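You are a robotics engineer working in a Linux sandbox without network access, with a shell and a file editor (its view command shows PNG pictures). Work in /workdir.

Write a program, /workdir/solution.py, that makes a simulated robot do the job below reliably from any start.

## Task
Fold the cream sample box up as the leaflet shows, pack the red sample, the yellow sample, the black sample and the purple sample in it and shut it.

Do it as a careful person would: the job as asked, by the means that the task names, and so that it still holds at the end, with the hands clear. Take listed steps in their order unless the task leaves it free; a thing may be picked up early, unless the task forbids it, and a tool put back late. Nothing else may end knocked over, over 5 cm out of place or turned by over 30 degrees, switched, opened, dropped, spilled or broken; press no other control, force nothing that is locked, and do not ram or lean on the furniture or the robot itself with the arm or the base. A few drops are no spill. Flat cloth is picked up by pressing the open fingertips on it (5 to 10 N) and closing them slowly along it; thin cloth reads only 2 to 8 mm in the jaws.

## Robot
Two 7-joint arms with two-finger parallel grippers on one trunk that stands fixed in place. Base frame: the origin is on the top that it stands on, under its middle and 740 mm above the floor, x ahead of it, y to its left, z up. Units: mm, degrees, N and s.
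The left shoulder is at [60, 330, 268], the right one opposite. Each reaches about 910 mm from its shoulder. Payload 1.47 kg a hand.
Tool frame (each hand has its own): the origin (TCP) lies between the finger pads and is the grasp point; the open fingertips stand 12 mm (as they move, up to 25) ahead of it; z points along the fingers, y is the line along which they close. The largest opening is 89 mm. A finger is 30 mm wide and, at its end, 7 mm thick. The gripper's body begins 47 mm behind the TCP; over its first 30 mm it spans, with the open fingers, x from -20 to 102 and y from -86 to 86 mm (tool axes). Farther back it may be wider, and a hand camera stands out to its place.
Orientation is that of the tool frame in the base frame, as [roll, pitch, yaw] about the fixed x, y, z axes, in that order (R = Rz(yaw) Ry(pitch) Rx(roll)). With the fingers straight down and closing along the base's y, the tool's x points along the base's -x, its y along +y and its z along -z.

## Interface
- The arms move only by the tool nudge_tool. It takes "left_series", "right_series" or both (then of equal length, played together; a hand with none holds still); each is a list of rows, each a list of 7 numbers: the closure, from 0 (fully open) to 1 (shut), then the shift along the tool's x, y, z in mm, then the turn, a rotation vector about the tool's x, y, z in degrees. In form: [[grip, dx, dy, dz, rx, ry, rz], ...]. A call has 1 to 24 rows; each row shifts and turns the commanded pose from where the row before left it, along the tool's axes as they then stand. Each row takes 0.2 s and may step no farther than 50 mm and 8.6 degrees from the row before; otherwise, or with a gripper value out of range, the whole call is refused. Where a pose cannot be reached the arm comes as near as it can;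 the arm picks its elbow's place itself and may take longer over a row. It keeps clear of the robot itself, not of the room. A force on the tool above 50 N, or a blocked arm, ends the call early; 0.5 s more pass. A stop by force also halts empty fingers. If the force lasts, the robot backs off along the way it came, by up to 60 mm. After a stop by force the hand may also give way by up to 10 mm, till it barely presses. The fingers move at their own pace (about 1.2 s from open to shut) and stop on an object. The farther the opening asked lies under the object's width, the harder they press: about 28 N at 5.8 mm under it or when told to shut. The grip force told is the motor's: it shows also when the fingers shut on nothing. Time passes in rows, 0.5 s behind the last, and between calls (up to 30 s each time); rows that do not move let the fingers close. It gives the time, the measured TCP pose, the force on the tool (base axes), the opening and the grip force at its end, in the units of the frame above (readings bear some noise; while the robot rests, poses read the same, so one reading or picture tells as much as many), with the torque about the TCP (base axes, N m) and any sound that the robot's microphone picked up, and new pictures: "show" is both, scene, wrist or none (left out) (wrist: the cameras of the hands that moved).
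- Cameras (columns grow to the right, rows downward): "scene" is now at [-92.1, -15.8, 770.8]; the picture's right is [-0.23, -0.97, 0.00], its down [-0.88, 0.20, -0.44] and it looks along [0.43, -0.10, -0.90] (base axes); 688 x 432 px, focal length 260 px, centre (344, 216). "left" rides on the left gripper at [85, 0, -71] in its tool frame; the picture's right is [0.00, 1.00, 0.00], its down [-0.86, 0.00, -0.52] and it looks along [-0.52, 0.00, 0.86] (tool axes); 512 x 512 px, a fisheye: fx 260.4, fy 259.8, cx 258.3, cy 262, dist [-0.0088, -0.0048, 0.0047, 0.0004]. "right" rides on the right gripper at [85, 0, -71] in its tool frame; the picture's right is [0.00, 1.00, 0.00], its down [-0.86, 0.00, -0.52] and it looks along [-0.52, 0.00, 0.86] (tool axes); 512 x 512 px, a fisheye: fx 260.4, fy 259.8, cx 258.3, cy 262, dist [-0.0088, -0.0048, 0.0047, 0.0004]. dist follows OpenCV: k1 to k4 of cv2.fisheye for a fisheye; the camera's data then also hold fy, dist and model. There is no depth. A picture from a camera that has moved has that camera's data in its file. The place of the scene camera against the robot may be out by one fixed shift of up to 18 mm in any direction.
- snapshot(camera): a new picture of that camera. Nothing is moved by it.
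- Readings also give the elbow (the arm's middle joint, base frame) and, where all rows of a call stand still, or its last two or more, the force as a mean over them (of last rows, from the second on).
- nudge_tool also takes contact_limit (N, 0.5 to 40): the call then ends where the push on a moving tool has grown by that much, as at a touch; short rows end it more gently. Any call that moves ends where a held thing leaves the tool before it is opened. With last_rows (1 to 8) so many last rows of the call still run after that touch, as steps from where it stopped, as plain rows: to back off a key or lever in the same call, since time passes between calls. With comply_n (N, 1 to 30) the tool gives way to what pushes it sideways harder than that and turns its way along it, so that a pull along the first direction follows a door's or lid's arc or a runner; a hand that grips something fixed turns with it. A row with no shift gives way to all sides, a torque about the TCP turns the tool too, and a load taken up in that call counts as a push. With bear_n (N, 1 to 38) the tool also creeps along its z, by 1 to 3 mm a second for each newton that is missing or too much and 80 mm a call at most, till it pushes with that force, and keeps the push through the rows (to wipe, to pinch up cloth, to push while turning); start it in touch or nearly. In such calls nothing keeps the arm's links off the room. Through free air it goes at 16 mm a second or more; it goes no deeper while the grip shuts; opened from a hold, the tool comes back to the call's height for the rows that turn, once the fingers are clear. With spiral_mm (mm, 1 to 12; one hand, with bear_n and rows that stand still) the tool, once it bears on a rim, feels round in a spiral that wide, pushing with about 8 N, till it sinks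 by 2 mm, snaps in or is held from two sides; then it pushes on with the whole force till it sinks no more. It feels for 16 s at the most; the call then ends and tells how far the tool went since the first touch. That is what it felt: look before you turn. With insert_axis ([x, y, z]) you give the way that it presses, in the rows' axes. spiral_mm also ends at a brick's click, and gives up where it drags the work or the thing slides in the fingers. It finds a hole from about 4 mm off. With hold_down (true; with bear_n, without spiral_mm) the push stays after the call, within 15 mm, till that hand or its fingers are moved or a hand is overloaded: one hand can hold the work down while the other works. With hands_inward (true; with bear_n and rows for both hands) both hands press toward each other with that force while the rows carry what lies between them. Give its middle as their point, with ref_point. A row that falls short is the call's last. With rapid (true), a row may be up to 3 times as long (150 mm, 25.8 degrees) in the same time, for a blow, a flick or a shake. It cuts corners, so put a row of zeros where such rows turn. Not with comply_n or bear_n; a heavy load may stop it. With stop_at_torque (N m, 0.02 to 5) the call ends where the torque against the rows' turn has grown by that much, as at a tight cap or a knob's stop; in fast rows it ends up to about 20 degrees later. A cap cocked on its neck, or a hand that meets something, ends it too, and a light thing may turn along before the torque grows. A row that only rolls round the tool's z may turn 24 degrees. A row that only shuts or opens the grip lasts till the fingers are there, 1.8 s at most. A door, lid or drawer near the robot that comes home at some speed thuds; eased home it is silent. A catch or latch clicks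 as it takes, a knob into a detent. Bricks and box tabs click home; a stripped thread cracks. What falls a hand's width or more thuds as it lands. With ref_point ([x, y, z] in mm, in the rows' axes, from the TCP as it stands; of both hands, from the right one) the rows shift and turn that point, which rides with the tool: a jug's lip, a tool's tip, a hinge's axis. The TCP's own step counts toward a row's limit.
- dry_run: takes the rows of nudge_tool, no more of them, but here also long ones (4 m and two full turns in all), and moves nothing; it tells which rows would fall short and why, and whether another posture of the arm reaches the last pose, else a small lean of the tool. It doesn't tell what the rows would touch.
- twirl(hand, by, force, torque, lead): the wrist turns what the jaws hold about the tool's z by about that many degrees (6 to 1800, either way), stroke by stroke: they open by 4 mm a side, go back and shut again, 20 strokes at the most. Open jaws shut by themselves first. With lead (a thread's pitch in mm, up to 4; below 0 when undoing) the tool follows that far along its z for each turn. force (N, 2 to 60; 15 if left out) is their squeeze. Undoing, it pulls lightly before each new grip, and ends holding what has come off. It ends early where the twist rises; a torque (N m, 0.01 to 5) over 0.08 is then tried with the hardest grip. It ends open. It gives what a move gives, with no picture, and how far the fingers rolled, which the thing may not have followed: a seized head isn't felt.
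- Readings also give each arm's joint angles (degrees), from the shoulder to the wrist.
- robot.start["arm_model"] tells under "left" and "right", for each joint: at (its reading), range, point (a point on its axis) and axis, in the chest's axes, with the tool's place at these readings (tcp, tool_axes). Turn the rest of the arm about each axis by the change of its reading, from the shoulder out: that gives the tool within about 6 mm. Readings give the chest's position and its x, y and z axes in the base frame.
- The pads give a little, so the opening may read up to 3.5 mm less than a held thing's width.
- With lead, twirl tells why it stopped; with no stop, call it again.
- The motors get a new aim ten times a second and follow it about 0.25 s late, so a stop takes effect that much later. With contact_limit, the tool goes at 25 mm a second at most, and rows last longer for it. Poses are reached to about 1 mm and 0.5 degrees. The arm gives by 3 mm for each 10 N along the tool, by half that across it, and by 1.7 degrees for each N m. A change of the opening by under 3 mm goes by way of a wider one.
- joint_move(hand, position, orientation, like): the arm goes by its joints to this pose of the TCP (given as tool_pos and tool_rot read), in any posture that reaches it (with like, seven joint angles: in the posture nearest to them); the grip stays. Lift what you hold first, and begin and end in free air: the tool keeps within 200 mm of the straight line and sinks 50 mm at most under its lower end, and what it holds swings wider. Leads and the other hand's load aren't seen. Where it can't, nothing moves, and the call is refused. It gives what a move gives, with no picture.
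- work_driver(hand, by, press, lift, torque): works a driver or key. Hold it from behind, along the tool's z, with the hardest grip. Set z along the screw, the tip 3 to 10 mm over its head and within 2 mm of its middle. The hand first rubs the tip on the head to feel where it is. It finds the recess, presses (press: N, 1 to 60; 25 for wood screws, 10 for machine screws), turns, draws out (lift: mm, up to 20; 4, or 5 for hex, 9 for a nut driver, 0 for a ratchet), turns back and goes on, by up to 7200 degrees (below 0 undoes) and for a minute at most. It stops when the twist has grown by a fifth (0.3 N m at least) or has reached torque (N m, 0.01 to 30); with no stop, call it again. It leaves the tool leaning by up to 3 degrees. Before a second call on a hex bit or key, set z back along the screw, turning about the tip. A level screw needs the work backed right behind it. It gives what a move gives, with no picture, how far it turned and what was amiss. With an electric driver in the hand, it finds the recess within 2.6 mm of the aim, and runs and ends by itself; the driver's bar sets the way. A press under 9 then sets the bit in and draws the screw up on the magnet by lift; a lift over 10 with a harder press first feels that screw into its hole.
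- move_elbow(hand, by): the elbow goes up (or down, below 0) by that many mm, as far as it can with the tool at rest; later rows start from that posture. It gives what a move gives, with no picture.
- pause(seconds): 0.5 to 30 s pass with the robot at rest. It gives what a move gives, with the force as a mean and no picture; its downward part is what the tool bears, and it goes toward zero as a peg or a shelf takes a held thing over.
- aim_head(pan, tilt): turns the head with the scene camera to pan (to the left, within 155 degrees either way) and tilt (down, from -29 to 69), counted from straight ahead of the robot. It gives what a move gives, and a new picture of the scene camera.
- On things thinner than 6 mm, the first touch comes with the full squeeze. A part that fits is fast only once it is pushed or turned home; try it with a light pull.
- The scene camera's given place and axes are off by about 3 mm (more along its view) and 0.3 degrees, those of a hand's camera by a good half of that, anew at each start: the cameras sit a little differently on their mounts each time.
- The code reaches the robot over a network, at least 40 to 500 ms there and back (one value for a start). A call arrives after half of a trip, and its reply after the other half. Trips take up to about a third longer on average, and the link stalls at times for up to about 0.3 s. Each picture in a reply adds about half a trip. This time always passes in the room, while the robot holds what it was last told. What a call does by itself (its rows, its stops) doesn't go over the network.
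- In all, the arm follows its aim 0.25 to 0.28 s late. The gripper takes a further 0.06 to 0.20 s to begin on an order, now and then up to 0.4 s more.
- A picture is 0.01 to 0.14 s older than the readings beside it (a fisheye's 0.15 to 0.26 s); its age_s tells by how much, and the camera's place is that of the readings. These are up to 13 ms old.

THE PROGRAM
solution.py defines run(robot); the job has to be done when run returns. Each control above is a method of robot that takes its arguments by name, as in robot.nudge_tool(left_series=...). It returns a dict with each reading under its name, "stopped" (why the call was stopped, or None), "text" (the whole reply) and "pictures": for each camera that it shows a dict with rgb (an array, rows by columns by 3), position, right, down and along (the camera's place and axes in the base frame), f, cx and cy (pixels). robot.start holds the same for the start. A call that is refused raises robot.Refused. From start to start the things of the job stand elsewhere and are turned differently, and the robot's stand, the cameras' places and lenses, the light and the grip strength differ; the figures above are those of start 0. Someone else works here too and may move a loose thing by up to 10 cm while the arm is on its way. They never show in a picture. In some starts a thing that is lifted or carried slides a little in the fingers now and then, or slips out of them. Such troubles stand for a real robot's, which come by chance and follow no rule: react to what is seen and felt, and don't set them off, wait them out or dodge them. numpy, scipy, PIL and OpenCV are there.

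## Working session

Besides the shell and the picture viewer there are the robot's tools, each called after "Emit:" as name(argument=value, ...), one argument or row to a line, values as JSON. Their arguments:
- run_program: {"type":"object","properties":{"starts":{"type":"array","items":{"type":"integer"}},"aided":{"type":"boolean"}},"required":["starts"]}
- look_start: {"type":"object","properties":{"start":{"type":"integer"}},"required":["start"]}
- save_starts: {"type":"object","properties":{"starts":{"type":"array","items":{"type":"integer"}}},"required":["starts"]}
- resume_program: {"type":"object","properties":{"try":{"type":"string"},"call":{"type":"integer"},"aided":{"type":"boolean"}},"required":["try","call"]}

Start 0 reads:
time: 0.0
left_tool_pos: [492.3, 356.5, 290.0]
left_tool_rot: [180.0, 0.0, -180.0]
left_force: [0.1, -0.8, 0.5]
left_moment: [0.02, 0.01, 0.0]
left_finger_gap: 89.2
left_finger_force: 0.2
left_joint angles: [-42.5, -11.0, 35.8, 116.2, 6.7, 73.0, 170.8]
left_elbow: [70.8, 301.4, 563.0]
right_tool_pos: [462.3, -22.1, 337.2]
right_tool_rot: [-180.0, 0.0, -180.0]
right_force: [0.1, -0.1, 0.6]
right_moment: [-0.01, -0.01, 0.01]
right_finger_gap: 88.9
right_finger_force: 0.0
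right_joint angles: [24.8, 5.7, 13.4, 92.4, -1.3, 82.1, -141.6]
right_elbow: [126.4, -284.0, 555.2]
chest position: [-0.1, -0.0, 268.1]
chest axes: [[1.0, 0.0, 0.0], [0.0, 1.0, 0.0], [0.0, 0.0, 1.0]]
head pan, tilt: [-13.1, 64.0]
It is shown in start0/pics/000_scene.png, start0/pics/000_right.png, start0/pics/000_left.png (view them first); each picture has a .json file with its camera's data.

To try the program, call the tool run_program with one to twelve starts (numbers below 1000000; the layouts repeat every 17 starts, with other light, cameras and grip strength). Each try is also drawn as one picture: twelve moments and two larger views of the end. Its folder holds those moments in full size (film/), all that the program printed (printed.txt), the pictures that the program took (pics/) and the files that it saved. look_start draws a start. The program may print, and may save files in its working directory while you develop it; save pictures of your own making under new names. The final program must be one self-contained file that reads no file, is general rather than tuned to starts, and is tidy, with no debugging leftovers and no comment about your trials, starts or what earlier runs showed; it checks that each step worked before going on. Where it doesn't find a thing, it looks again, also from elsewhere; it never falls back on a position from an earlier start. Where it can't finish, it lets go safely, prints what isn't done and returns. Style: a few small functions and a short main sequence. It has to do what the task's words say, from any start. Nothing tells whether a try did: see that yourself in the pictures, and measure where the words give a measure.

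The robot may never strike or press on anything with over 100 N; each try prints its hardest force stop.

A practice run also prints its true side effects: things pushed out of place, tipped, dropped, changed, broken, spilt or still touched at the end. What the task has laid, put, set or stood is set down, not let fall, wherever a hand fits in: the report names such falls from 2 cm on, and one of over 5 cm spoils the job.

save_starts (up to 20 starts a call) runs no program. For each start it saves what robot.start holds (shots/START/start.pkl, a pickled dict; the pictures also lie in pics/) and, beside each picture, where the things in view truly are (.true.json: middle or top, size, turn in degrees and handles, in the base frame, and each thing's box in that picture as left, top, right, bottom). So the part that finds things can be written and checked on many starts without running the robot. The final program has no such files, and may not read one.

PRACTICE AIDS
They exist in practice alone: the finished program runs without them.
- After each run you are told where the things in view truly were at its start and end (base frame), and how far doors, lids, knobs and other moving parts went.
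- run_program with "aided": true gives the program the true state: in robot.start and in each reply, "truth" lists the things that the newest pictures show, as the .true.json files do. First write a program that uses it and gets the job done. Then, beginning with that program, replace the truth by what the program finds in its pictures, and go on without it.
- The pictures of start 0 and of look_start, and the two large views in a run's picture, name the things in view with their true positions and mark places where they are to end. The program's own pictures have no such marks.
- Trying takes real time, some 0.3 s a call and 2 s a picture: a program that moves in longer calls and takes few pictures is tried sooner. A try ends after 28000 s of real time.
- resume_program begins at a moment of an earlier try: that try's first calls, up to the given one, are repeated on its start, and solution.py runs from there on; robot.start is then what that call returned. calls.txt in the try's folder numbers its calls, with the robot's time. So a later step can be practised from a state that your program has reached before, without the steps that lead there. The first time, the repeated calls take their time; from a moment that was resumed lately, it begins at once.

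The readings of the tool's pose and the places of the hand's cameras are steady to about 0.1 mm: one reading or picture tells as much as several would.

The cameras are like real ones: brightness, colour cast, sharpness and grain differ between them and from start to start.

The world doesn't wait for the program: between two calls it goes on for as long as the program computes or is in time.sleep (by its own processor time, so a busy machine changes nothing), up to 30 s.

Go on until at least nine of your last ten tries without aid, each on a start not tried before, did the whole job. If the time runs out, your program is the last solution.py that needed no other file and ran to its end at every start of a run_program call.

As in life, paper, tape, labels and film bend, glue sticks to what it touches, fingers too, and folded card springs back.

```bash
cd /workdir; ls -laR . | head -50; cat start0/pics/*.json; nproc; free -g; python3 -c "import cv2, numpy, scipy; print(cv2.__version__, numpy.__version__, scipy.__version__)"; pip list 2>/dev/null
```

```text
.:
total 16
drwxr-xr-x  4 agent agent 4096 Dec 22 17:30 .
drwxr-xr-x 22 root  root  4096 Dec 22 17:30 ..
drwxr-xr-x  2 agent agent 4096 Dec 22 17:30 pics
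drwxr-xr-x  3 agent agent 4096 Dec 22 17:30 start0

./pics:
total 8
drwxr-xr-x 2 agent agent 4096 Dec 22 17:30 .
drwxr-xr-x 4 agent agent 4096 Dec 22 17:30 ..

./start0:
total 12
drwxr-xr-x 3 agent agent 4096 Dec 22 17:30 .
drwxr-xr-x 4 agent agent 4096 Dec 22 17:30 ..
drwxr-xr-x 2 agent agent 4096 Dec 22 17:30 pics

./start0/pics:
total 972
drwxr-xr-x 2 agent agent   4096 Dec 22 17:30 .
drwxr-xr-x 3 agent agent   4096 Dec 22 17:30 ..
-rw-r--r-- 1 agent agent    271 Jan  1  1970 000_left.json
-rw-r--r-- 1 agent agent 278638 Jan  1  1970 000_left.png
-rw-r--r-- 1 agent agent    270 Jan  1  1970 000_right.json
-rw-r--r-- 1 agent agent 299191 Jan  1  1970 000_right.png
-rw-r--r-- 1 agent agent    196 Jan  1  1970 000_scene.json
-rw-r--r-- 1 agent agent 385887 Jan  1  1970 000_scene.png
{"position": [407.1, 356.8, 360.7], "right": [0.0013, 1.0, -0.0007], "down": [0.8558, -0.0008, 0.5174], "along": [0.5174, -0.0012, -0.8558], "f": 260.4, "cx": 258.3, "cy": 262.0, "fy": 259.8, "dist": [-0.0088, -0.0048, 0.0047, 0.0004], "model": "fisheye", "age_s": 0.167}{"position": [376.7, -22.0, 408.2], "right": [0.0009, 1.0, -0.0005], "down": [0.8557, -0.0005, 0.5175], "along": [0.5175, -0.001, -0.8557], "f": 260.4, "cx": 258.3, "cy": 262.0, "fy": 259.8, "dist": [-0.0088, -0.0048, 0.0047, 0.0004], "model": "fisheye", "age_s": 0.233}{"position": [-92.1, -15.8, 770.8], "right": [-0.2268, -0.9739, 0.0], "down": [-0.8757, 0.2039, -0.4376], "along": [0.4262, -0.0992, -0.8992], "f": 260.3, "cx": 344.0, "cy": 216.0, "age_s": 0.045}2
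               total        used        free      shared  buff/cache   available
Mem:               3           0           3           0           0           3
Swap:              0           0           0
4.12.0 2.3.5 1.16.1
```

View /workdir/start0/pics/000_scene.png

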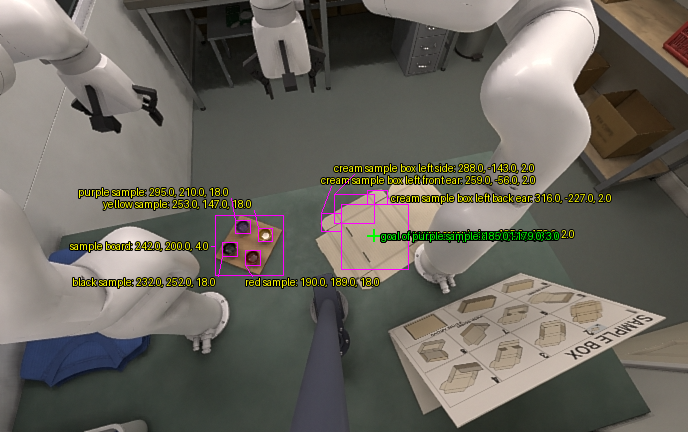

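View /workdir/start0/pics/000_right.png

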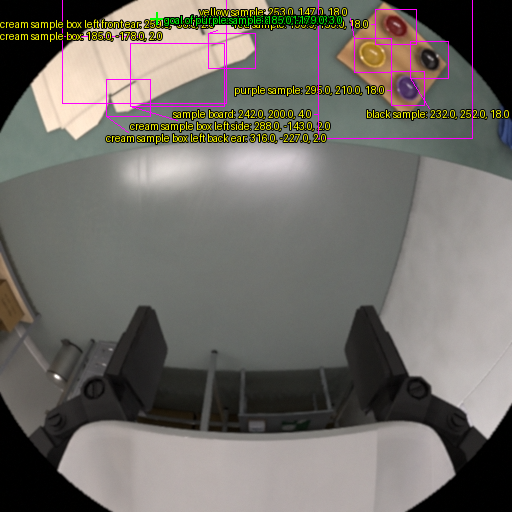

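View /workdir/start0/pics/000_left.png

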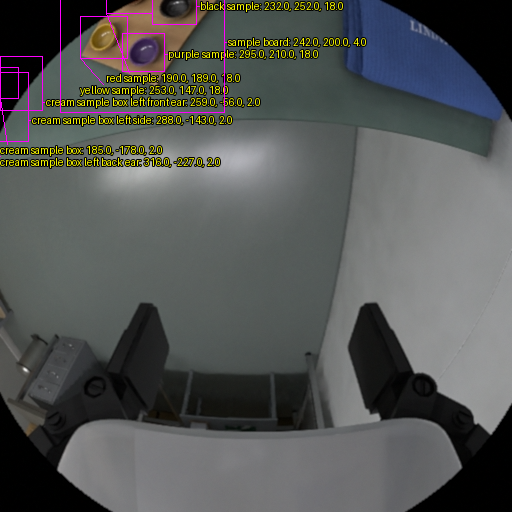

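Emit:
save_starts(
  starts=[0,1,2,3,4,5,6,7,8,9,10,11,12,13,14,15,16],
)

```text
shots/0: start.pkl, pics/000_scene.true.json, pics/000_right.true.json, pics/000_left.true.json
shots/1: start.pkl, pics/000_scene.true.json, pics/000_right.true.json, pics/000_left.true.json
shots/2: start.pkl, pics/000_scene.true.json, pics/000_right.true.json, pics/000_left.true.json
shots/3: start.pkl, pics/000_scene.true.json, pics/000_right.true.json, pics/000_left.true.json
shots/4: start.pkl, pics/000_scene.true.json, pics/000_right.true.json, pics/000_left.true.json
shots/5: start.pkl, pics/000_scene.true.json, pics/000_right.true.json, pics/000_left.true.json
shots/6: start.pkl, pics/000_scene.true.json, pics/000_right.true.json, pics/000_left.true.json
shots/7: start.pkl, pics/000_scene.true.json, pics/000_right.true.json, pics/000_left.true.json
shots/8: start.pkl, pics/000_scene.true.json, pics/000_right.true.json, pics/000_left.true.json
shots/9: start.pkl, pics/000_scene.true.json, pics/000_right.true.json, pics/000_left.true.json
shots/10: start.pkl, pics/000_scene.true.json, pics/000_right.true.json, pics/000_left.true.json
shots/11: start.pkl, pics/000_scene.true.json, pics/000_right.true.json, pics/000_left.true.json
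shots/12: start.pkl, pics/000_scene.true.json, pics/000_right.true.json, pics/000_left.true.json
shots/13: start.pkl, pics/000_scene.true.json, pics/000_right.true.json, pics/000_left.true.json
shots/14: start.pkl, pics/000_scene.true.json, pics/000_right.true.json, pics/000_left.true.json
shots/15: start.pkl, pics/000_scene.true.json, pics/000_right.true.json, pics/000_left.true.json
shots/16: start.pkl, pics/000_scene.true.json, pics/000_right.true.json, pics/000_left.true.json
```

```bash
cd /workdir; ls -R shots/0; cat shots/0/pics/000_scene.true.json; echo; python3 -c "
import pickle
d=pickle.load(open('shots/0/start.pkl','rb'))
for k,v in d.items():
    if k=='pictures':
        for c,p in v.items(): print(c,{kk:(vv if kk!='rgb' else vv.shape) for kk,vv in p.items()})
    else: print(k,':',v)
"
```

```text
shots/0:
pics
start.pkl

shots/0/pics:
000_left.json
000_left.png
000_left.true.json
000_right.json
000_right.png
000_right.true.json
000_scene.json
000_scene.png
000_scene.true.json
{"time_s": 0.0, "things": [{"name": "cream sample box", "centre": [185.0, -178.0, 2.0], "size": [173.0, 133.0, 3.0], "yaw": -161.0, "tilt": 0, "foot_top_z": [0.0, 3.0], "box": [341, 204, 408, 269]}, {"name": "red sample", "centre": [190.0, 189.0, 18.0], "size": [42.0, 42.0, 20.0], "yaw": -34.0, "tilt": 0, "foot_top_z": [8.0, 28.0], "box": [245, 250, 260, 265]}, {"name": "cream sample box inside", "top": [185.0, -179.0, 3.0], "size": [146.0, 96.0], "yaw": -161.0}, {"name": "yellow sample", "centre": [253.0, 147.0, 18.0], "size": [42.0, 42.0, 20.0], "yaw": -34.0, "tilt": 0, "foot_top_z": [8.0, 28.0], "box": [258, 228, 272, 241]}, {"name": "black sample", "centre": [232.0, 252.0, 18.0], "size": [42.0, 42.0, 20.0], "yaw": -34.0, "tilt": 0, "foot_top_z": [8.0, 28.0], "box": [222, 242, 237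, 256]}, {"name": "purple sample", "centre": [295.0, 210.0, 18.0], "size": [42.0, 42.0, 20.0], "yaw": -34.0, "tilt": 0, "foot_top_z": [8.0, 28.0], "box": [235, 220, 250, 233]}, {"name": "cream sample box left front ear", "centre": [259.0, -56.0, 2.0], "handles": [[243.0, -38.0, 2.0]], "moves": "turns", "axis": [0.95, 0.32, 0.0], "pivot": [268.0, -83.0, 2.0], "now": -0.0, "shut_open": [90.0, 0.0], "box": [321, 213, 341, 231]}, {"name": "cream sample box left side", "centre": [288.0, -143.0, 2.0], "moves": "turns", "axis": [0.32, -0.95, 0.0], "pivot": [267.0, -150.0, 2.0], "now": 0.0, "shut_open": [90.0, 0.0], "box": [334, 194, 374, 223]}, {"name": "sample board", "centre": [242.0, 200.0, 4.0], "size": [150.0, 150.0, 8.0], "yaw": -34.0, "tilt": 0, "foot_top_z": [0.0, 8.0], "box": [215, 215, 283, 275]}, {"name": "cream sample box left back ear", "centre": [316.0, -227.0, 2.0], "handles": [[314.0, -248.0, 2.0]], "moves": "turns", "axis": [-0.95, -0.32, 0.0], "pivot": [309.0, -202.0, 2.0], "now": 0.0, "shut_open": [90.0, 0.0], "box": [367, 190, 387, 204]}]}
stopped : None
text : time: 0.0
left_tool_pos: [492.3, 356.5, 290.0]
left_tool_rot: [180.0, 0.0, -180.0]
left_force: [0.1, -0.8, 0.5]
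left_moment: [0.02, 0.01, 0.0]
left_finger_gap: 89.2
left_finger_force: 0.2
left_joint angles: [-42.5, -11.0, 35.8, 116.2, 6.7, 73.0, 170.8]
left_elbow: [70.8, 301.4, 563.0]
right_tool_pos: [462.3, -22.1, 337.2]
right_tool_rot: [-180.0, 0.0, -180.0]
right_force: [0.1, -0.1, 0.6]
right_moment: [-0.01, -0.01, 0.01]
right_finger_gap: 88.9
right_finger_force: 0.0
right_joint angles: [24.8, 5.7, 13.4, 92.4, -1.3, 82.1, -141.6]
right_elbow: [126.4, -284.0, 555.2]
chest position: [-0.1, -0.0, 268.1]
chest axes: [[1.0, 0.0, 0.0], [0.0, 1.0, 0.0], [0.0, 0.0, 1.0]]
head pan, tilt: [-13.1, 64.0]
time : 0.0
left_tool_pos : [492.3, 356.5, 290.0]
left_tool_rot : [180.0, 0.0, -180.0]
left_force : [0.1, -0.8, 0.5]
left_moment : [0.02, 0.01, 0.0]
left_finger_gap : 89.2
left_finger_force : 0.2
left_joint angles : [-42.5, -11.0, 35.8, 116.2, 6.7, 73.0, 170.8]
left_elbow : [70.8, 301.4, 563.0]
right_tool_pos : [462.3, -22.1, 337.2]
right_tool_rot : [-180.0, 0.0, -180.0]
right_force : [0.1, -0.1, 0.6]
right_moment : [-0.01, -0.01, 0.01]
right_finger_gap : 88.9
right_finger_force : 0.0
right_joint angles : [24.8, 5.7, 13.4, 92.4, -1.3, 82.1, -141.6]
right_elbow : [126.4, -284.0, 555.2]
chest position : [-0.1, -0.0, 268.1]
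chest axes : [[1.0, 0.0, 0.0], [0.0, 1.0, 0.0], [0.0, 0.0, 1.0]]
head pan, tilt : [-13.1, 64.0]
scene {'position': array([-92.1, -15.8, 770.8]), 'right': array([-0.2268, -0.9739,  0.    ]), 'down': array([-0.8757,  0.2039, -0.4376]), 'along': array([ 0.4262, -0.0992, -0.8992]), 'f': 260.3, 'cx': 344.0, 'cy': 216.0, 'age_s': 0.045, 'rgb': (432, 688, 3)}
right {'position': array([376.7, -22. , 408.2]), 'right': array([ 9.e-04,  1.e+00, -5.e-04]), 'down': array([ 8.557e-01, -5.000e-04,  5.175e-01]), 'along': array([ 0.5175, -0.001 , -0.8557]), 'f': 260.4, 'cx': 258.3, 'cy': 262.0, 'fy': 259.8, 'dist': array([-0.0088, -0.0048,  0.0047,  0.0004]), 'model': 'fisheye', 'age_s': 0.233, 'rgb': (512, 512, 3)}
left {'position': array([407.1, 356.8, 360.7]), 'right': array([ 1.3e-03,  1.0e+00, -7.0e-04]), 'down': array([ 8.558e-01, -8.000e-04,  5.174e-01]), 'along': array([ 0.5174, -0.0012, -0.8558]), 'f': 260.4, 'cx': 258.3, 'cy': 262.0, 'fy': 259.8, 'dist': array([-0.0088, -0.0048,  0.0047,  0.0004]), 'model': 'fisheye', 'age_s': 0.167, 'rgb': (512, 512, 3)}
arm_model : {'left': {'at': [-42.51, -11.03, 35.84, 116.16, 6.73, 72.95, 170.83], 'range': [[-175.0, 175.0], [-116.0, 118.0], [-175.0, 175.0], [-3.0, 181.0], [-175.0, 175.0], [-95.0, 178.0], [-175.0, 175.0]], 'point': [[60.0, 330.0, 0.0], [60.0, 330.0, 0.0], [18.7, 292.1, 287.6], [70.2, 297.7, 295.8], [417.2, 344.4, 268.8], [417.2, 344.4, 268.8], [492.2, 356.5, 171.8]], 'axis': [[0.0, 0.0, -1.0], [-0.6757, 0.7372, 0.0], [0.1411, 0.1293, -0.9815], [-0.1242, 0.9859, 0.1121], [-0.9438, -0.1522, 0.2934], [-0.1592, 0.9872, 0.0], [0.0003, 0.0, 1.0]], 'slides': [False, False, False, False, False, False, False], 'tcp': [492.2, 356.5, 22.0], 'tool_axes': [[-1.0, 0.0001, 0.0003], [0.0001, 1.0, 0.0], [-0.0003, 0.0, -1.0]]}, 'right': {'at':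 [24.85, 5.69, 13.43, 92.38, -1.33, 82.08, -141.6], 'range': [[-175.0, 175.0], [-116.0, 118.0], [-175.0, 175.0], [-3.0, 181.0], [-175.0, 175.0], [-95.0, 178.0], [-175.0, 175.0]], 'point': [[60.0, -330.0, 0.0], [60.0, -330.0, 0.0], [86.4, -317.8, 291.6], [127.4, -285.4, 286.5], [402.7, -69.5, 316.1], [402.7, -69.5, 316.1], [462.3, -22.3, 219.1]], 'axis': [[0.0, 0.0, 1.0], [-0.4202, 0.9074, 0.0], [0.09, 0.0417, 0.9951], [-0.6184, 0.7855, 0.023], [0.7763, 0.6152, -0.1377], [-0.6211, 0.7837, 0.0], [0.0001, 0.0, -1.0]], 'slides': [False, False, False, False, False, False, False], 'tcp': [462.3, -22.3, 69.3], 'tool_axes': [[-1.0, 0.0001, -0.0001], [0.0001, 1.0, 0.0], [0.0001, 0.0, -1.0]]}}
```

```bash
cd /workdir; python3 -c "
import json,pickle
for s in range(17):
    d=pickle.load(open(f'shots/{s}/start.pkl','rb'))
    print('--',s,d['left_tool_pos'],d['right_tool_pos'],d['chest position'],d['head pan, tilt'],d['pictures']['scene']['position'],d['pictures']['scene']['f'])
    seen={}
    for c in ['scene','left','right']:
        for t in json.load(open(f'shots/{s}/pics/000_{c}.true.json'))['things']:
            seen.setdefault(t['name'],t)
    for n,t in seen.items():
        print('   ',n,t.get('centre',t.get('top')),t.get('size'),t.get('yaw'),t.get('pivot',''))
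"
python3 -c "
from PIL import Image
ims=[Image.open(f'/workdir/shots/{s}/pics/000_scene.png') for s in range(17)]
for k in range(3):
    W=Image.new('RGB',(688*2,432*3))
    for i in range(6):
        if k*6+i<17: W.paste(ims[k*6+i],((i%2)*688,(i//2)*432))
    W.save(f'/tmp/m{k}.png')
"
```

```text
-- 0 [492.3, 356.5, 290.0] [462.3, -22.1, 337.2] [-0.1, -0.0, 268.1] [-13.1, 64.0] [-92.1 -15.8 770.8] 260.3
    cream sample box [185.0, -178.0, 2.0] [173.0, 133.0, 3.0] -161.0 
    red sample [190.0, 189.0, 18.0] [42.0, 42.0, 20.0] -34.0 
    cream sample box inside [185.0, -179.0, 3.0] [146.0, 96.0] -161.0 
    yellow sample [253.0, 147.0, 18.0] [42.0, 42.0, 20.0] -34.0 
    black sample [232.0, 252.0, 18.0] [42.0, 42.0, 20.0] -34.0 
    purple sample [295.0, 210.0, 18.0] [42.0, 42.0, 20.0] -34.0 
    cream sample box left front ear [259.0, -56.0, 2.0] None None [268.0, -83.0, 2.0]
    cream sample box left side [288.0, -143.0, 2.0] None None [267.0, -150.0, 2.0]
    sample board [242.0, 200.0, 4.0] [150.0, 150.0, 8.0] -34.0 
    cream sample box left back ear [316.0, -227.0, 2.0] None None [309.0, -202.0, 2.0]
-- 1 [396.1, 240.0, 312.8] [438.9, -146.7, 259.5] [-0.2, -0.1, 268.0] [-9.1, 69.3] [-99.2  -9.7 764.9] 305.9
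    cream sample box [193.0, -150.0, 2.0] [173.0, 133.0, 3.0] 78.0 
    red sample [210.0, 216.0, 18.0] [42.0, 42.0, 20.0] -148.0 
    cream sample box inside [191.0, -150.0, 3.0] [146.0, 96.0] 78.0 
    yellow sample [145.0, 175.0, 18.0] [42.0, 42.0, 20.0] -148.0 
    black sample [250.0, 151.0, 18.0] [42.0, 42.0, 20.0] -148.0 
    purple sample [186.0, 111.0, 18.0] [42.0, 42.0, 20.0] -148.0 
    cream sample box inner wall [330.0, -180.0, 2.0] None None [308.0, -175.0, 2.0]
    cream sample box wall top [305.0, -175.0, 2.0] None None [302.0, -174.0, 2.0]
    cream sample box right front ear [306.0, -63.0, 2.0] None None [278.0, -56.0, 2.0]
    cream sample box front wall [280.0, -169.0, 2.0] None None [258.0, -164.0, 2.0]
    cream sample box left front ear [259.0, -276.0, 2.0] None None [231.0, -271.0, 2.0]
    cream sample box right side [216.0, -43.0, 2.0] None None [211.0, -66.0, 2.0]
    sample board [198.0, 163.0, 4.0] [150.0, 150.0, 8.0] -148.0 
    cream sample box left side [169.0, -257.0, 2.0] None None [174.0, -235.0, 2.0]
    cream sample box right back ear [130.0, -25.0, 2.0] None None [155.0, -29.0, 2.0]
    cream sample box back wall [106.0, -131.0, 2.0] None None [128.0, -136.0, 2.0]
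-- 2 [427.1, 477.9, 287.8] [460.4, 48.9, 241.0] [-0.0, -0.1, 268.0] [53.9, 68.1] [-122.7   51.3  766. ] 323.3
    cream sample box [168.0, 163.0, 2.0] [173.0, 133.0, 3.0] 64.0 
    red sample [2.0, 597.0, 18.0] [42.0, 42.0, 20.0] -79.0 
    cream sample box inside [166.0, 163.0, 3.0] [146.0, 96.0] 64.0 
    yellow sample [17.0, 522.0, 18.0] [42.0, 42.0, 20.0] -79.0 
    black sample [76.0, 612.0, 18.0] [42.0, 42.0, 20.0] -79.0 
    purple sample [91.0, 537.0, 18.0] [42.0, 42.0, 20.0] -79.0 
    cream sample box inner wall [294.0, 101.0, 2.0] None None [274.0, 111.0, 2.0]
    cream sample box wall top [271.0, 112.0, 2.0] None None [268.0, 114.0, 2.0]
    cream sample box front wall [248.0, 124.0, 2.0] None None [227.0, 133.0, 2.0]
    cream sample box right front ear [298.0, 221.0, 2.0] None None [272.0, 234.0, 2.0]
    cream sample box left front ear [203.0, 24.0, 2.0] None None [177.0, 36.0, 2.0]
    cream sample box right side [215.0, 261.0, 2.0] None None [205.0, 240.0, 2.0]
    cream sample box left side [120.0, 64.0, 2.0] None None [130.0, 85.0, 2.0]
    cream sample box right back ear [135.0, 299.0, 2.0] None None [159.0, 289.0, 2.0]
-- 3 [361.2, 151.2, 328.6] [413.2, -208.1, 303.6] [0.1, -0.1, 268.2] [-10.9, 64.5] [-92.1 -13.1 770.4] 282.0
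    cream sample box [315.0, -196.0, 2.0] [173.0, 133.0, 3.0] 89.0 
    red sample [304.0, 192.0, 18.0] [42.0, 42.0, 20.0] -168.0 
    cream sample box inside [313.0, -195.0, 3.0] [146.0, 96.0] 89.0 
    yellow sample [229.0, 175.0, 18.0] [42.0, 42.0, 20.0] -168.0 
    black sample [320.0, 117.0, 18.0] [42.0, 42.0, 20.0] -168.0 
    purple sample [246.0, 101.0, 18.0] [42.0, 42.0, 20.0] -168.0 
    cream sample box front wall [404.0, -197.0, 2.0] None None [381.0, -197.0, 2.0]
    cream sample box wall top [430.0, -198.0, 2.0] None None [426.0, -197.0, 2.0]
    cream sample box inner wall [455.0, -198.0, 2.0] None None [433.0, -198.0, 2.0]
    cream sample box left front ear [405.0, -306.0, 2.0] None None [376.0, -306.0, 2.0]
    cream sample box right front ear [408.0, -88.0, 2.0] None None [380.0, -87.0, 2.0]
    cream sample box left side [313.0, -305.0, 2.0] None None [313.0, -282.0, 2.0]
    sample board [275.0, 146.0, 4.0] [150.0, 150.0, 8.0] -168.0 
    cream sample box right side [317.0, -86.0, 2.0] None None [316.0, -109.0, 2.0]
    cream sample box back wall [226.0, -194.0, 2.0] None None [248.0, -194.0, 2.0]
    cream sample box left back ear [224.0, -303.0, 2.0] None None [250.0, -304.0, 2.0]
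-- 4 [391.3, 375.9, 342.2] [462.6, 9.5, 308.8] [-0.1, -0.2, 268.1] [1.0, 60.9] [-85.7   1.3 774.8] 285.3
    cream sample box [273.0, -27.0, 2.0] [173.0, 133.0, 3.0] 79.0 
    red sample [479.0, 189.0, 18.0] [42.0, 42.0, 20.0] 60.0 
    cream sample box inside [271.0, -27.0, 3.0] [146.0, 96.0] 79.0 
    yellow sample [518.0, 254.0, 18.0] [42.0, 42.0, 20.0] 60.0 
    black sample [414.0, 227.0, 18.0] [42.0, 42.0, 20.0] 60.0 
    purple sample [452.0, 293.0, 18.0] [42.0, 42.0, 20.0] 60.0 
    cream sample box inner wall [411.0, -55.0, 2.0] None None [389.0, -50.0, 2.0]
    cream sample box right front ear [384.0, 62.0, 2.0] None None [356.0, 68.0, 2.0]
    cream sample box wall top [386.0, -50.0, 2.0] None None [382.0, -49.0, 2.0]
    cream sample box front wall [360.0, -44.0, 2.0] None None [338.0, -40.0, 2.0]
    cream sample box right side [294.0, 80.0, 2.0] None None [290.0, 58.0, 2.0]
    cream sample box left front ear [341.0, -152.0, 2.0] None None [313.0, -147.0, 2.0]
    sample board [466.0, 241.0, 4.0] [150.0, 150.0, 8.0] 60.0 
    cream sample box left side [251.0, -134.0, 2.0] None None [256.0, -112.0, 2.0]
    cream sample box right back ear [207.0, 97.0, 2.0] None None [232.0, 93.0, 2.0]
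    cream sample box back wall [185.0, -10.0, 2.0] None None [208.0, -14.0, 2.0]
-- 5 [508.9, -16.4, 279.0] [174.9, -600.4, 212.5] [0.0, -0.2, 268.1] [-5.0, 70.2] [-100.1   -5.3  763.9] 320.7
    cream sample box [167.0, 125.0, 2.0] [173.0, 133.0, 3.0] -76.0 
    red sample [239.0, -159.0, 18.0] [42.0, 42.0, 20.0] 165.0 
    cream sample box inside [168.0, 125.0, 3.0] [146.0, 96.0] -76.0 
    yellow sample [166.0, -140.0, 18.0] [42.0, 42.0, 20.0] 165.0 
    black sample [220.0, -232.0, 18.0] [42.0, 42.0, 20.0] 165.0 
    purple sample [146.0, -213.0, 18.0] [42.0, 42.0, 20.0] 165.0 
    folded blue work t-shirt [189.0, -564.0, 29.0] [286.0, 372.0, 20.0] -89.0 
    cream sample box right lid wing [361.0, 71.0, 2.0] None None [355.0, 87.0, 2.0]
    cream sample box lid flap [412.0, 186.0, 2.0] None None [394.0, 181.0, 2.0]
    cream sample box right back ear [279.0, 41.0, 2.0] None None [255.0, 34.0, 2.0]
    cream sample box lid [335.0, 167.0, 2.0] None None [275.0, 152.0, 2.0]
    cream sample box back wall [253.0, 146.0, 2.0] None None [231.0, 141.0, 2.0]
    cream sample box right side [193.0, 19.0, 2.0] None None [188.0, 41.0, 2.0]
    cream sample box left lid wing [314.0, 263.0, 2.0] None None [315.0, 246.0, 2.0]
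-- 6 [502.0, 437.6, 233.8] [539.9, -4.2, 242.8] [-0.2, -0.0, 268.1] [4.9, 61.4] [-86.6   6.3 774.2] 332.2
    cream sample box [293.0, -36.0, 2.0] [173.0, 133.0, 3.0] 120.0 
    red sample [417.0, 221.0, 18.0] [42.0, 42.0, 20.0] -2.0 
    cream sample box inside [292.0, -36.0, 3.0] [146.0, 96.0] 120.0 
    yellow sample [493.0, 218.0, 18.0] [42.0, 42.0, 20.0] -2.0 
    black sample [420.0, 296.0, 18.0] [42.0, 42.0, 20.0] -2.0 
    purple sample [496.0, 293.0, 18.0] [42.0, 42.0, 20.0] -2.0 
    cream sample box inner wall [415.0, 35.0, 2.0] None None [395.0, 24.0, 2.0]
    cream sample box left front ear [427.0, -83.0, 2.0] None None [403.0, -98.0, 2.0]
    cream sample box wall top [393.0, 23.0, 2.0] None None [390.0, 21.0, 2.0]
    folded blue work t-shirt [690.0, 532.0, 29.0] [286.0, 372.0, 20.0] 46.0 
    cream sample box front wall [370.0, 10.0, 2.0] None None [351.0, -2.0, 2.0]
    sample board [457.0, 257.0, 4.0] [150.0, 150.0, 8.0] -2.0 
    cream sample box left side [348.0, -130.0, 2.0] None None [337.0, -110.0, 2.0]
    cream sample box right front ear [317.0, 105.0, 2.0] None None [292.0, 91.0, 2.0]
    cream sample box right side [238.0, 59.0, 2.0] None None [250.0, 39.0, 2.0]
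-- 7 [462.2, 22.0, 276.9] [465.2, -402.7, 268.2] [-0.0, -0.1, 268.1] [-14.9, 69.8] [-101.2  -15.6  764.3] 290.7
    cream sample box [163.0, 130.0, 2.0] [173.0, 133.0, 3.0] -98.0 
    red sample [189.0, -238.0, 18.0] [42.0, 42.0, 20.0] -11.0 
    cream sample box inside [165.0, 130.0, 3.0] [146.0, 96.0] -98.0 
    yellow sample [264.0, -252.0, 18.0] [42.0, 42.0, 20.0] -11.0 
    black sample [203.0, -163.0, 18.0] [42.0, 42.0, 20.0] -11.0 
    purple sample [278.0, -177.0, 18.0] [42.0, 42.0, 20.0] -11.0 
    blue work t-shirt [592.0, -533.0, 48.0] None None 
    cream sample box lid flap [413.0, 94.0, 2.0] None None [395.0, 97.0, 2.0]
    cream sample box right lid wing [324.0, 8.0, 2.0] None None [323.0, 24.0, 2.0]
    cream sample box lid [335.0, 106.0, 2.0] None None [274.0, 114.0, 2.0]
    white laundry tub [600.0, -555.0, 45.0] [300.0, 240.0, 90.0] -90.0 
    cream sample box left lid wing [351.0, 203.0, 2.0] None None [346.0, 187.0, 2.0]
    cream sample box right back ear [236.0, 10.0, 2.0] None None [210.0, 13.0, 2.0]
    cream sample box back wall [252.0, 118.0, 2.0] None None [229.0, 121.0, 2.0]
    cream sample box left back ear [266.0, 225.0, 2.0] None None [241.0, 230.0, 2.0]
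    folded blue work t-shirt [189.0, -564.0, 29.0] [286.0, 372.0, 20.0] -89.0 
-- 8 [452.7, 363.9, 259.9] [387.7, -54.7, 324.6] [0.2, 0.0, 268.2] [6.8, 68.6] [-97.9   7.4 765.6] 291.7
    cream sample box [171.0, -131.0, 2.0] [173.0, 133.0, 3.0] 140.0 
    red sample [297.0, 239.0, 18.0] [42.0, 42.0, 20.0] 145.0 
    cream sample box inside [170.0, -133.0, 3.0] [146.0, 96.0] 140.0 
    yellow sample [235.0, 282.0, 18.0] [42.0, 42.0, 20.0] 145.0 
    black sample [254.0, 177.0, 18.0] [42.0, 42.0, 20.0] 145.0 
    purple sample [191.0, 220.0, 18.0] [42.0, 42.0, 20.0] 145.0 
    cream sample box left front ear [314.0, -132.0, 2.0] None None [296.0, -154.0, 2.0]
    cream sample box inner wall [262.0, -24.0, 2.0] None None [247.0, -41.0, 2.0]
    cream sample box wall top [245.0, -43.0, 2.0] None None [243.0, -46.0, 2.0]
    sample board [244.0, 230.0, 4.0] [150.0, 150.0, 8.0] 145.0 
    cream sample box front wall [229.0, -63.0, 2.0] None None [214.0, -81.0, 2.0]
    cream sample box left side [254.0, -202.0, 2.0] None None [237.0, -187.0, 2.0]
    cream sample box right front ear [147.0, 9.0, 2.0] None None [128.0, -12.0, 2.0]
    cream sample box left back ear [197.0, -269.0, 2.0] None None [214.0, -251.0, 2.0]
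    cream sample box right side [88.0, -61.0, 2.0] None None [105.0, -76.0, 2.0]
    cream sample box back wall [113.0, -200.0, 2.0] None None [128.0, -182.0, 2.0]
-- 9 [459.2, 58.3, 259.6] [374.0, -272.7, 334.1] [0.1, 0.0, 268.1] [-24.0, 67.6] [-101.3  -26.2  766.7] 310.3
    cream sample box [164.0, -156.0, 2.0] [173.0, 133.0, 3.0] 51.0 
    red sample [372.0, 64.0, 18.0] [42.0, 42.0, 20.0] 170.0 
    cream sample box inside [162.0, -155.0, 3.0] [146.0, 96.0] 51.0 
    yellow sample [297.0, 77.0, 18.0] [42.0, 42.0, 20.0] 170.0 
    black sample [359.0, -11.0, 18.0] [42.0, 42.0, 20.0] 170.0 
    purple sample [284.0, 2.0, 18.0] [42.0, 42.0, 20.0] 170.0 
    sample board [328.0, 33.0, 4.0] [150.0, 150.0, 8.0] 170.0 
    cream sample box inner wall [273.0, -245.0, 2.0] None None [255.0, -231.0, 2.0]
    cream sample box right front ear [304.0, -130.0, 2.0] None None [282.0, -111.0, 2.0]
    cream sample box wall top [253.0, -229.0, 2.0] None None [250.0, -227.0, 2.0]
    cream sample box front wall [233.0, -213.0, 2.0] None None [215.0, -198.0, 2.0]
    cream sample box right side [233.0, -72.0, 2.0] None None [218.0, -89.0, 2.0]
    cream sample box left front ear [166.0, -299.0, 2.0] None None [143.0, -281.0, 2.0]
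    cream sample box right back ear [164.0, -16.0, 2.0] None None [184.0, -31.0, 2.0]
    folded blue work t-shirt [548.0, 391.0, 29.0] [286.0, 372.0, 20.0] 46.0 
-- 10 [423.1, 188.0, 249.2] [363.7, -145.0, 324.9] [0.0, 0.0, 268.0] [-7.6, 60.3] [-85.4 -10.  775.6] 314.8
    cream sample box [273.0, -157.0, 2.0] [173.0, 133.0, 3.0] 95.0 
    red sample [185.0, 116.0, 18.0] [42.0, 42.0, 20.0] -53.0 
    cream sample box inside [271.0, -158.0, 3.0] [146.0, 96.0] 95.0 
    yellow sample [231.0, 55.0, 18.0] [42.0, 42.0, 20.0] -53.0 
    black sample [245.0, 162.0, 18.0] [42.0, 42.0, 20.0] -53.0 
    purple sample [291.0, 101.0, 18.0] [42.0, 42.0, 20.0] -53.0 
    sample board [238.0, 109.0, 4.0] [150.0, 150.0, 8.0] -53.0 
    cream sample box front wall [362.0, -150.0, 2.0] None None [339.0, -152.0, 2.0]
    cream sample box wall top [387.0, -148.0, 2.0] None None [384.0, -148.0, 2.0]
    cream sample box inner wall [413.0, -145.0, 2.0] None None [391.0, -147.0, 2.0]
    cream sample box right front ear [355.0, -41.0, 2.0] None None [326.0, -43.0, 2.0]
    cream sample box left front ear [374.0, -258.0, 2.0] None None [345.0, -261.0, 2.0]
    cream sample box right side [263.0, -49.0, 2.0] None None [265.0, -71.0, 2.0]
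    cream sample box left side [282.0, -266.0, 2.0] None None [280.0, -244.0, 2.0]
    cream sample box back wall [184.0, -165.0, 2.0] None None [206.0, -163.0, 2.0]
    cream sample box right back ear [175.0, -56.0, 2.0] None None [200.0, -53.0, 2.0]
-- 11 [412.2, 490.8, 313.0] [386.2, 65.0, 296.7] [0.2, 0.0, 268.1] [14.5, 66.7] [-96.4  16.4 767.7] 339.2
    cream sample box [167.0, -56.0, 2.0] [173.0, 133.0, 3.0] 100.0 
    red sample [168.0, 281.0, 18.0] [42.0, 42.0, 20.0] -90.0 
    cream sample box inside [166.0, -56.0, 3.0] [146.0, 96.0] 100.0 
    yellow sample [167.0, 205.0, 18.0] [42.0, 42.0, 20.0] -90.0 
    black sample [244.0, 280.0, 18.0] [42.0, 42.0, 20.0] -90.0 
    purple sample [243.0, 204.0, 18.0] [42.0, 42.0, 20.0] -90.0 
    cream sample box inner wall [306.0, -31.0, 2.0] None None [284.0, -35.0, 2.0]
    cream sample box wall top [281.0, -35.0, 2.0] None None [277.0, -36.0, 2.0]
    cream sample box right front ear [238.0, 68.0, 2.0] None None [210.0, 63.0, 2.0]
    cream sample box front wall [255.0, -40.0, 2.0] None None [233.0, -44.0, 2.0]
    cream sample box left front ear [277.0, -147.0, 2.0] None None [249.0, -153.0, 2.0]
    cream sample box right side [148.0, 51.0, 2.0] None None [152.0, 29.0, 2.0]
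    sample board [206.0, 243.0, 4.0] [150.0, 150.0, 8.0] -90.0 
    folded blue work t-shirt [161.0, 614.0, 29.0] [286.0, 372.0, 20.0] 91.0 
    cream sample box left side [187.0, -163.0, 2.0] None None [183.0, -141.0, 2.0]
-- 12 [399.5, 491.7, 332.3] [462.8, 0.9, 249.5] [0.0, -0.1, 267.9] [7.4, 65.4] [-92.8   8.8 769.2] 329.4
    cream sample box [272.0, -72.0, 2.0] [173.0, 133.0, 3.0] 62.0 
    red sample [214.0, 209.0, 18.0] [42.0, 42.0, 20.0] 22.0 
    cream sample box inside [271.0, -71.0, 3.0] [146.0, 96.0] 62.0 
    yellow sample [285.0, 237.0, 18.0] [42.0, 42.0, 20.0] 22.0 
    black sample [186.0, 279.0, 18.0] [42.0, 42.0, 20.0] 22.0 
    purple sample [257.0, 307.0, 18.0] [42.0, 42.0, 20.0] 22.0 
    cream sample box right front ear [404.0, -19.0, 2.0] None None [379.0, -5.0, 2.0]
    cream sample box right side [323.0, 24.0, 2.0] None None [313.0, 4.0, 2.0]
    cream sample box inner wall [397.0, -138.0, 2.0] None None [377.0, -127.0, 2.0]
    cream sample box wall top [374.0, -126.0, 2.0] None None [371.0, -124.0, 2.0]
    cream sample box front wall [351.0, -114.0, 2.0] None None [331.0, -103.0, 2.0]
    cream sample box right back ear [245.0, 66.0, 2.0] None None [268.0, 55.0, 2.0]
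    cream sample box left front ear [302.0, -211.0, 2.0] None None [277.0, -199.0, 2.0]
    cream sample box back wall [193.0, -30.0, 2.0] None None [213.0, -41.0, 2.0]
    cream sample box left side [221.0, -169.0, 2.0] None None [232.0, -148.0, 2.0]
    cream sample box right lid wing [163.0, 98.0, 2.0] None None [157.0, 82.0, 2.0]
-- 13 [391.7, 507.3, 304.5] [462.4, 23.7, 303.8] [-0.1, -0.1, 268.1] [14.7, 66.0] [-95.3  17.  768.6] 288.1
    cream sample box [196.0, 4.0, 2.0] [173.0, 133.0, 3.0] 85.0 
    red sample [314.0, 256.0, 18.0] [42.0, 42.0, 20.0] 155.0 
    cream sample box inside [194.0, 4.0, 3.0] [146.0, 96.0] 85.0 
    yellow sample [245.0, 289.0, 18.0] [42.0, 42.0, 20.0] 155.0 
    black sample [282.0, 188.0, 18.0] [42.0, 42.0, 20.0] 155.0 
    purple sample [213.0, 220.0, 18.0] [42.0, 42.0, 20.0] 155.0 
    cream sample box inner wall [336.0, -9.0, 2.0] None None [314.0, -7.0, 2.0]
    cream sample box wall top [311.0, -7.0, 2.0] None None [307.0, -7.0, 2.0]
    cream sample box front wall [285.0, -5.0, 2.0] None None [262.0, -2.0, 2.0]
    cream sample box right front ear [297.0, 104.0, 2.0] None None [269.0, 107.0, 2.0]
    cream sample box left front ear [277.0, -113.0, 2.0] None None [249.0, -111.0, 2.0]
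    cream sample box right side [206.0, 112.0, 2.0] None None [204.0, 90.0, 2.0]
    folded blue work t-shirt [162.0, 714.0, 29.0] [286.0, 372.0, 20.0] 91.0 
    sample board [263.0, 238.0, 4.0] [150.0, 150.0, 8.0] 155.0 
    cream sample box left side [186.0, -105.0, 2.0] None None [188.0, -82.0, 2.0]
-- 14 [451.0, 396.9, 236.2] [461.8, 32.6, 243.3] [0.1, -0.0, 268.0] [-8.7, 58.7] [-83.4 -11.7 777.7] 272.4
    cream sample box [264.0, -173.0, 2.0] [173.0, 133.0, 3.0] 168.0 
    red sample [188.0, 255.0, 18.0] [42.0, 42.0, 20.0] -61.0 
    cream sample box inside [264.0, -174.0, 3.0] [146.0, 96.0] 168.0 
    yellow sample [225.0, 189.0, 18.0] [42.0, 42.0, 20.0] -61.0 
    black sample [255.0, 292.0, 18.0] [42.0, 42.0, 20.0] -61.0 
    purple sample [292.0, 226.0, 18.0] [42.0, 42.0, 20.0] -61.0 
    cream sample box left front ear [391.0, -106.0, 2.0] None None [385.0, -134.0, 2.0]
    cream sample box inner wall [294.0, -35.0, 2.0] None None [290.0, -57.0, 2.0]
    cream sample box wall top [289.0, -60.0, 2.0] None None [288.0, -64.0, 2.0]
    cream sample box front wall [283.0, -85.0, 2.0] None None [279.0, -108.0, 2.0]
    cream sample box left side [371.0, -196.0, 2.0] None None [349.0, -191.0, 2.0]
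    sample board [240.0, 240.0, 4.0] [150.0, 150.0, 8.0] -61.0 
    cream sample box right front ear [177.0, -60.0, 2.0] None None [171.0, -88.0, 2.0]
    cream sample box left back ear [352.0, -282.0, 2.0] None None [358.0, -258.0, 2.0]
    folded blue work t-shirt [161.0, 614.0, 29.0] [286.0, 372.0, 20.0] 91.0 
-- 15 [404.6, 496.8, 297.5] [461.7, -32.7, 343.6] [0.0, -0.1, 268.0] [6.1, 61.8] [-87.3   7.7 773.6] 351.9
    cream sample box [231.0, 16.0, 2.0] [173.0, 133.0, 3.0] 109.0 
    red sample [536.0, 342.0, 18.0] [42.0, 42.0, 20.0] -120.0 
    cream sample box inside [230.0, 15.0, 3.0] [146.0, 96.0] 109.0 
    yellow sample [498.0, 276.0, 18.0] [42.0, 42.0, 20.0] -120.0 
    black sample [602.0, 304.0, 18.0] [42.0, 42.0, 20.0] -120.0 
    purple sample [564.0, 238.0, 18.0] [42.0, 42.0, 20.0] -120.0 
    cream sample box left front ear [353.0, -58.0, 2.0] None None [326.0, -68.0, 2.0]
    cream sample box inner wall [364.0, 61.0, 2.0] None None [343.0, 54.0, 2.0]
    cream sample box wall top [340.0, 53.0, 2.0] None None [337.0, 52.0, 2.0]
    cream sample box front wall [316.0, 45.0, 2.0] None None [294.0, 37.0, 2.0]
    sample board [550.0, 290.0, 4.0] [150.0, 150.0, 8.0] -120.0 
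    cream sample box left side [266.0, -88.0, 2.0] None None [259.0, -66.0, 2.0]
    cream sample box right front ear [283.0, 149.0, 2.0] None None [256.0, 140.0, 2.0]
    blue work t-shirt [453.0, 866.0, 48.0] None None 
    cream sample box left back ear [183.0, -116.0, 2.0] None None [207.0, -109.0, 2.0]
-- 16 [447.3, 464.6, 338.5] [508.3, -28.0, 318.7] [-0.2, -0.1, 268.0] [10.9, 66.9] [-95.8  12.4 767.5] 319.4
    cream sample box [222.0, -104.0, 2.0] [173.0, 133.0, 3.0] 103.0 
    red sample [231.0, 287.0, 18.0] [42.0, 42.0, 20.0] -111.0 
    cream sample box inside [220.0, -104.0, 3.0] [146.0, 96.0] 103.0 
    yellow sample [204.0, 216.0, 18.0] [42.0, 42.0, 20.0] -111.0 
    black sample [302.0, 260.0, 18.0] [42.0, 42.0, 20.0] -111.0 
    purple sample [275.0, 189.0, 18.0] [42.0, 42.0, 20.0] -111.0 
    cream sample box inner wall [359.0, -73.0, 2.0] None None [337.0, -78.0, 2.0]
    cream sample box wall top [334.0, -78.0, 2.0] None None [331.0, -79.0, 2.0]
    cream sample box front wall [309.0, -84.0, 2.0] None None [287.0, -89.0, 2.0]
    cream sample box right front ear [287.0, 23.0, 2.0] None None [259.0, 17.0, 2.0]
    cream sample box left front ear [335.0, -190.0, 2.0] None None [308.0, -197.0, 2.0]
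    cream sample box right side [198.0, 3.0, 2.0] None None [203.0, -19.0, 2.0]
    folded blue work t-shirt [162.0, 614.0, 29.0] [286.0, 372.0, 20.0] 91.0 
    sample board [253.0, 238.0, 4.0] [150.0, 150.0, 8.0] -111.0 
```

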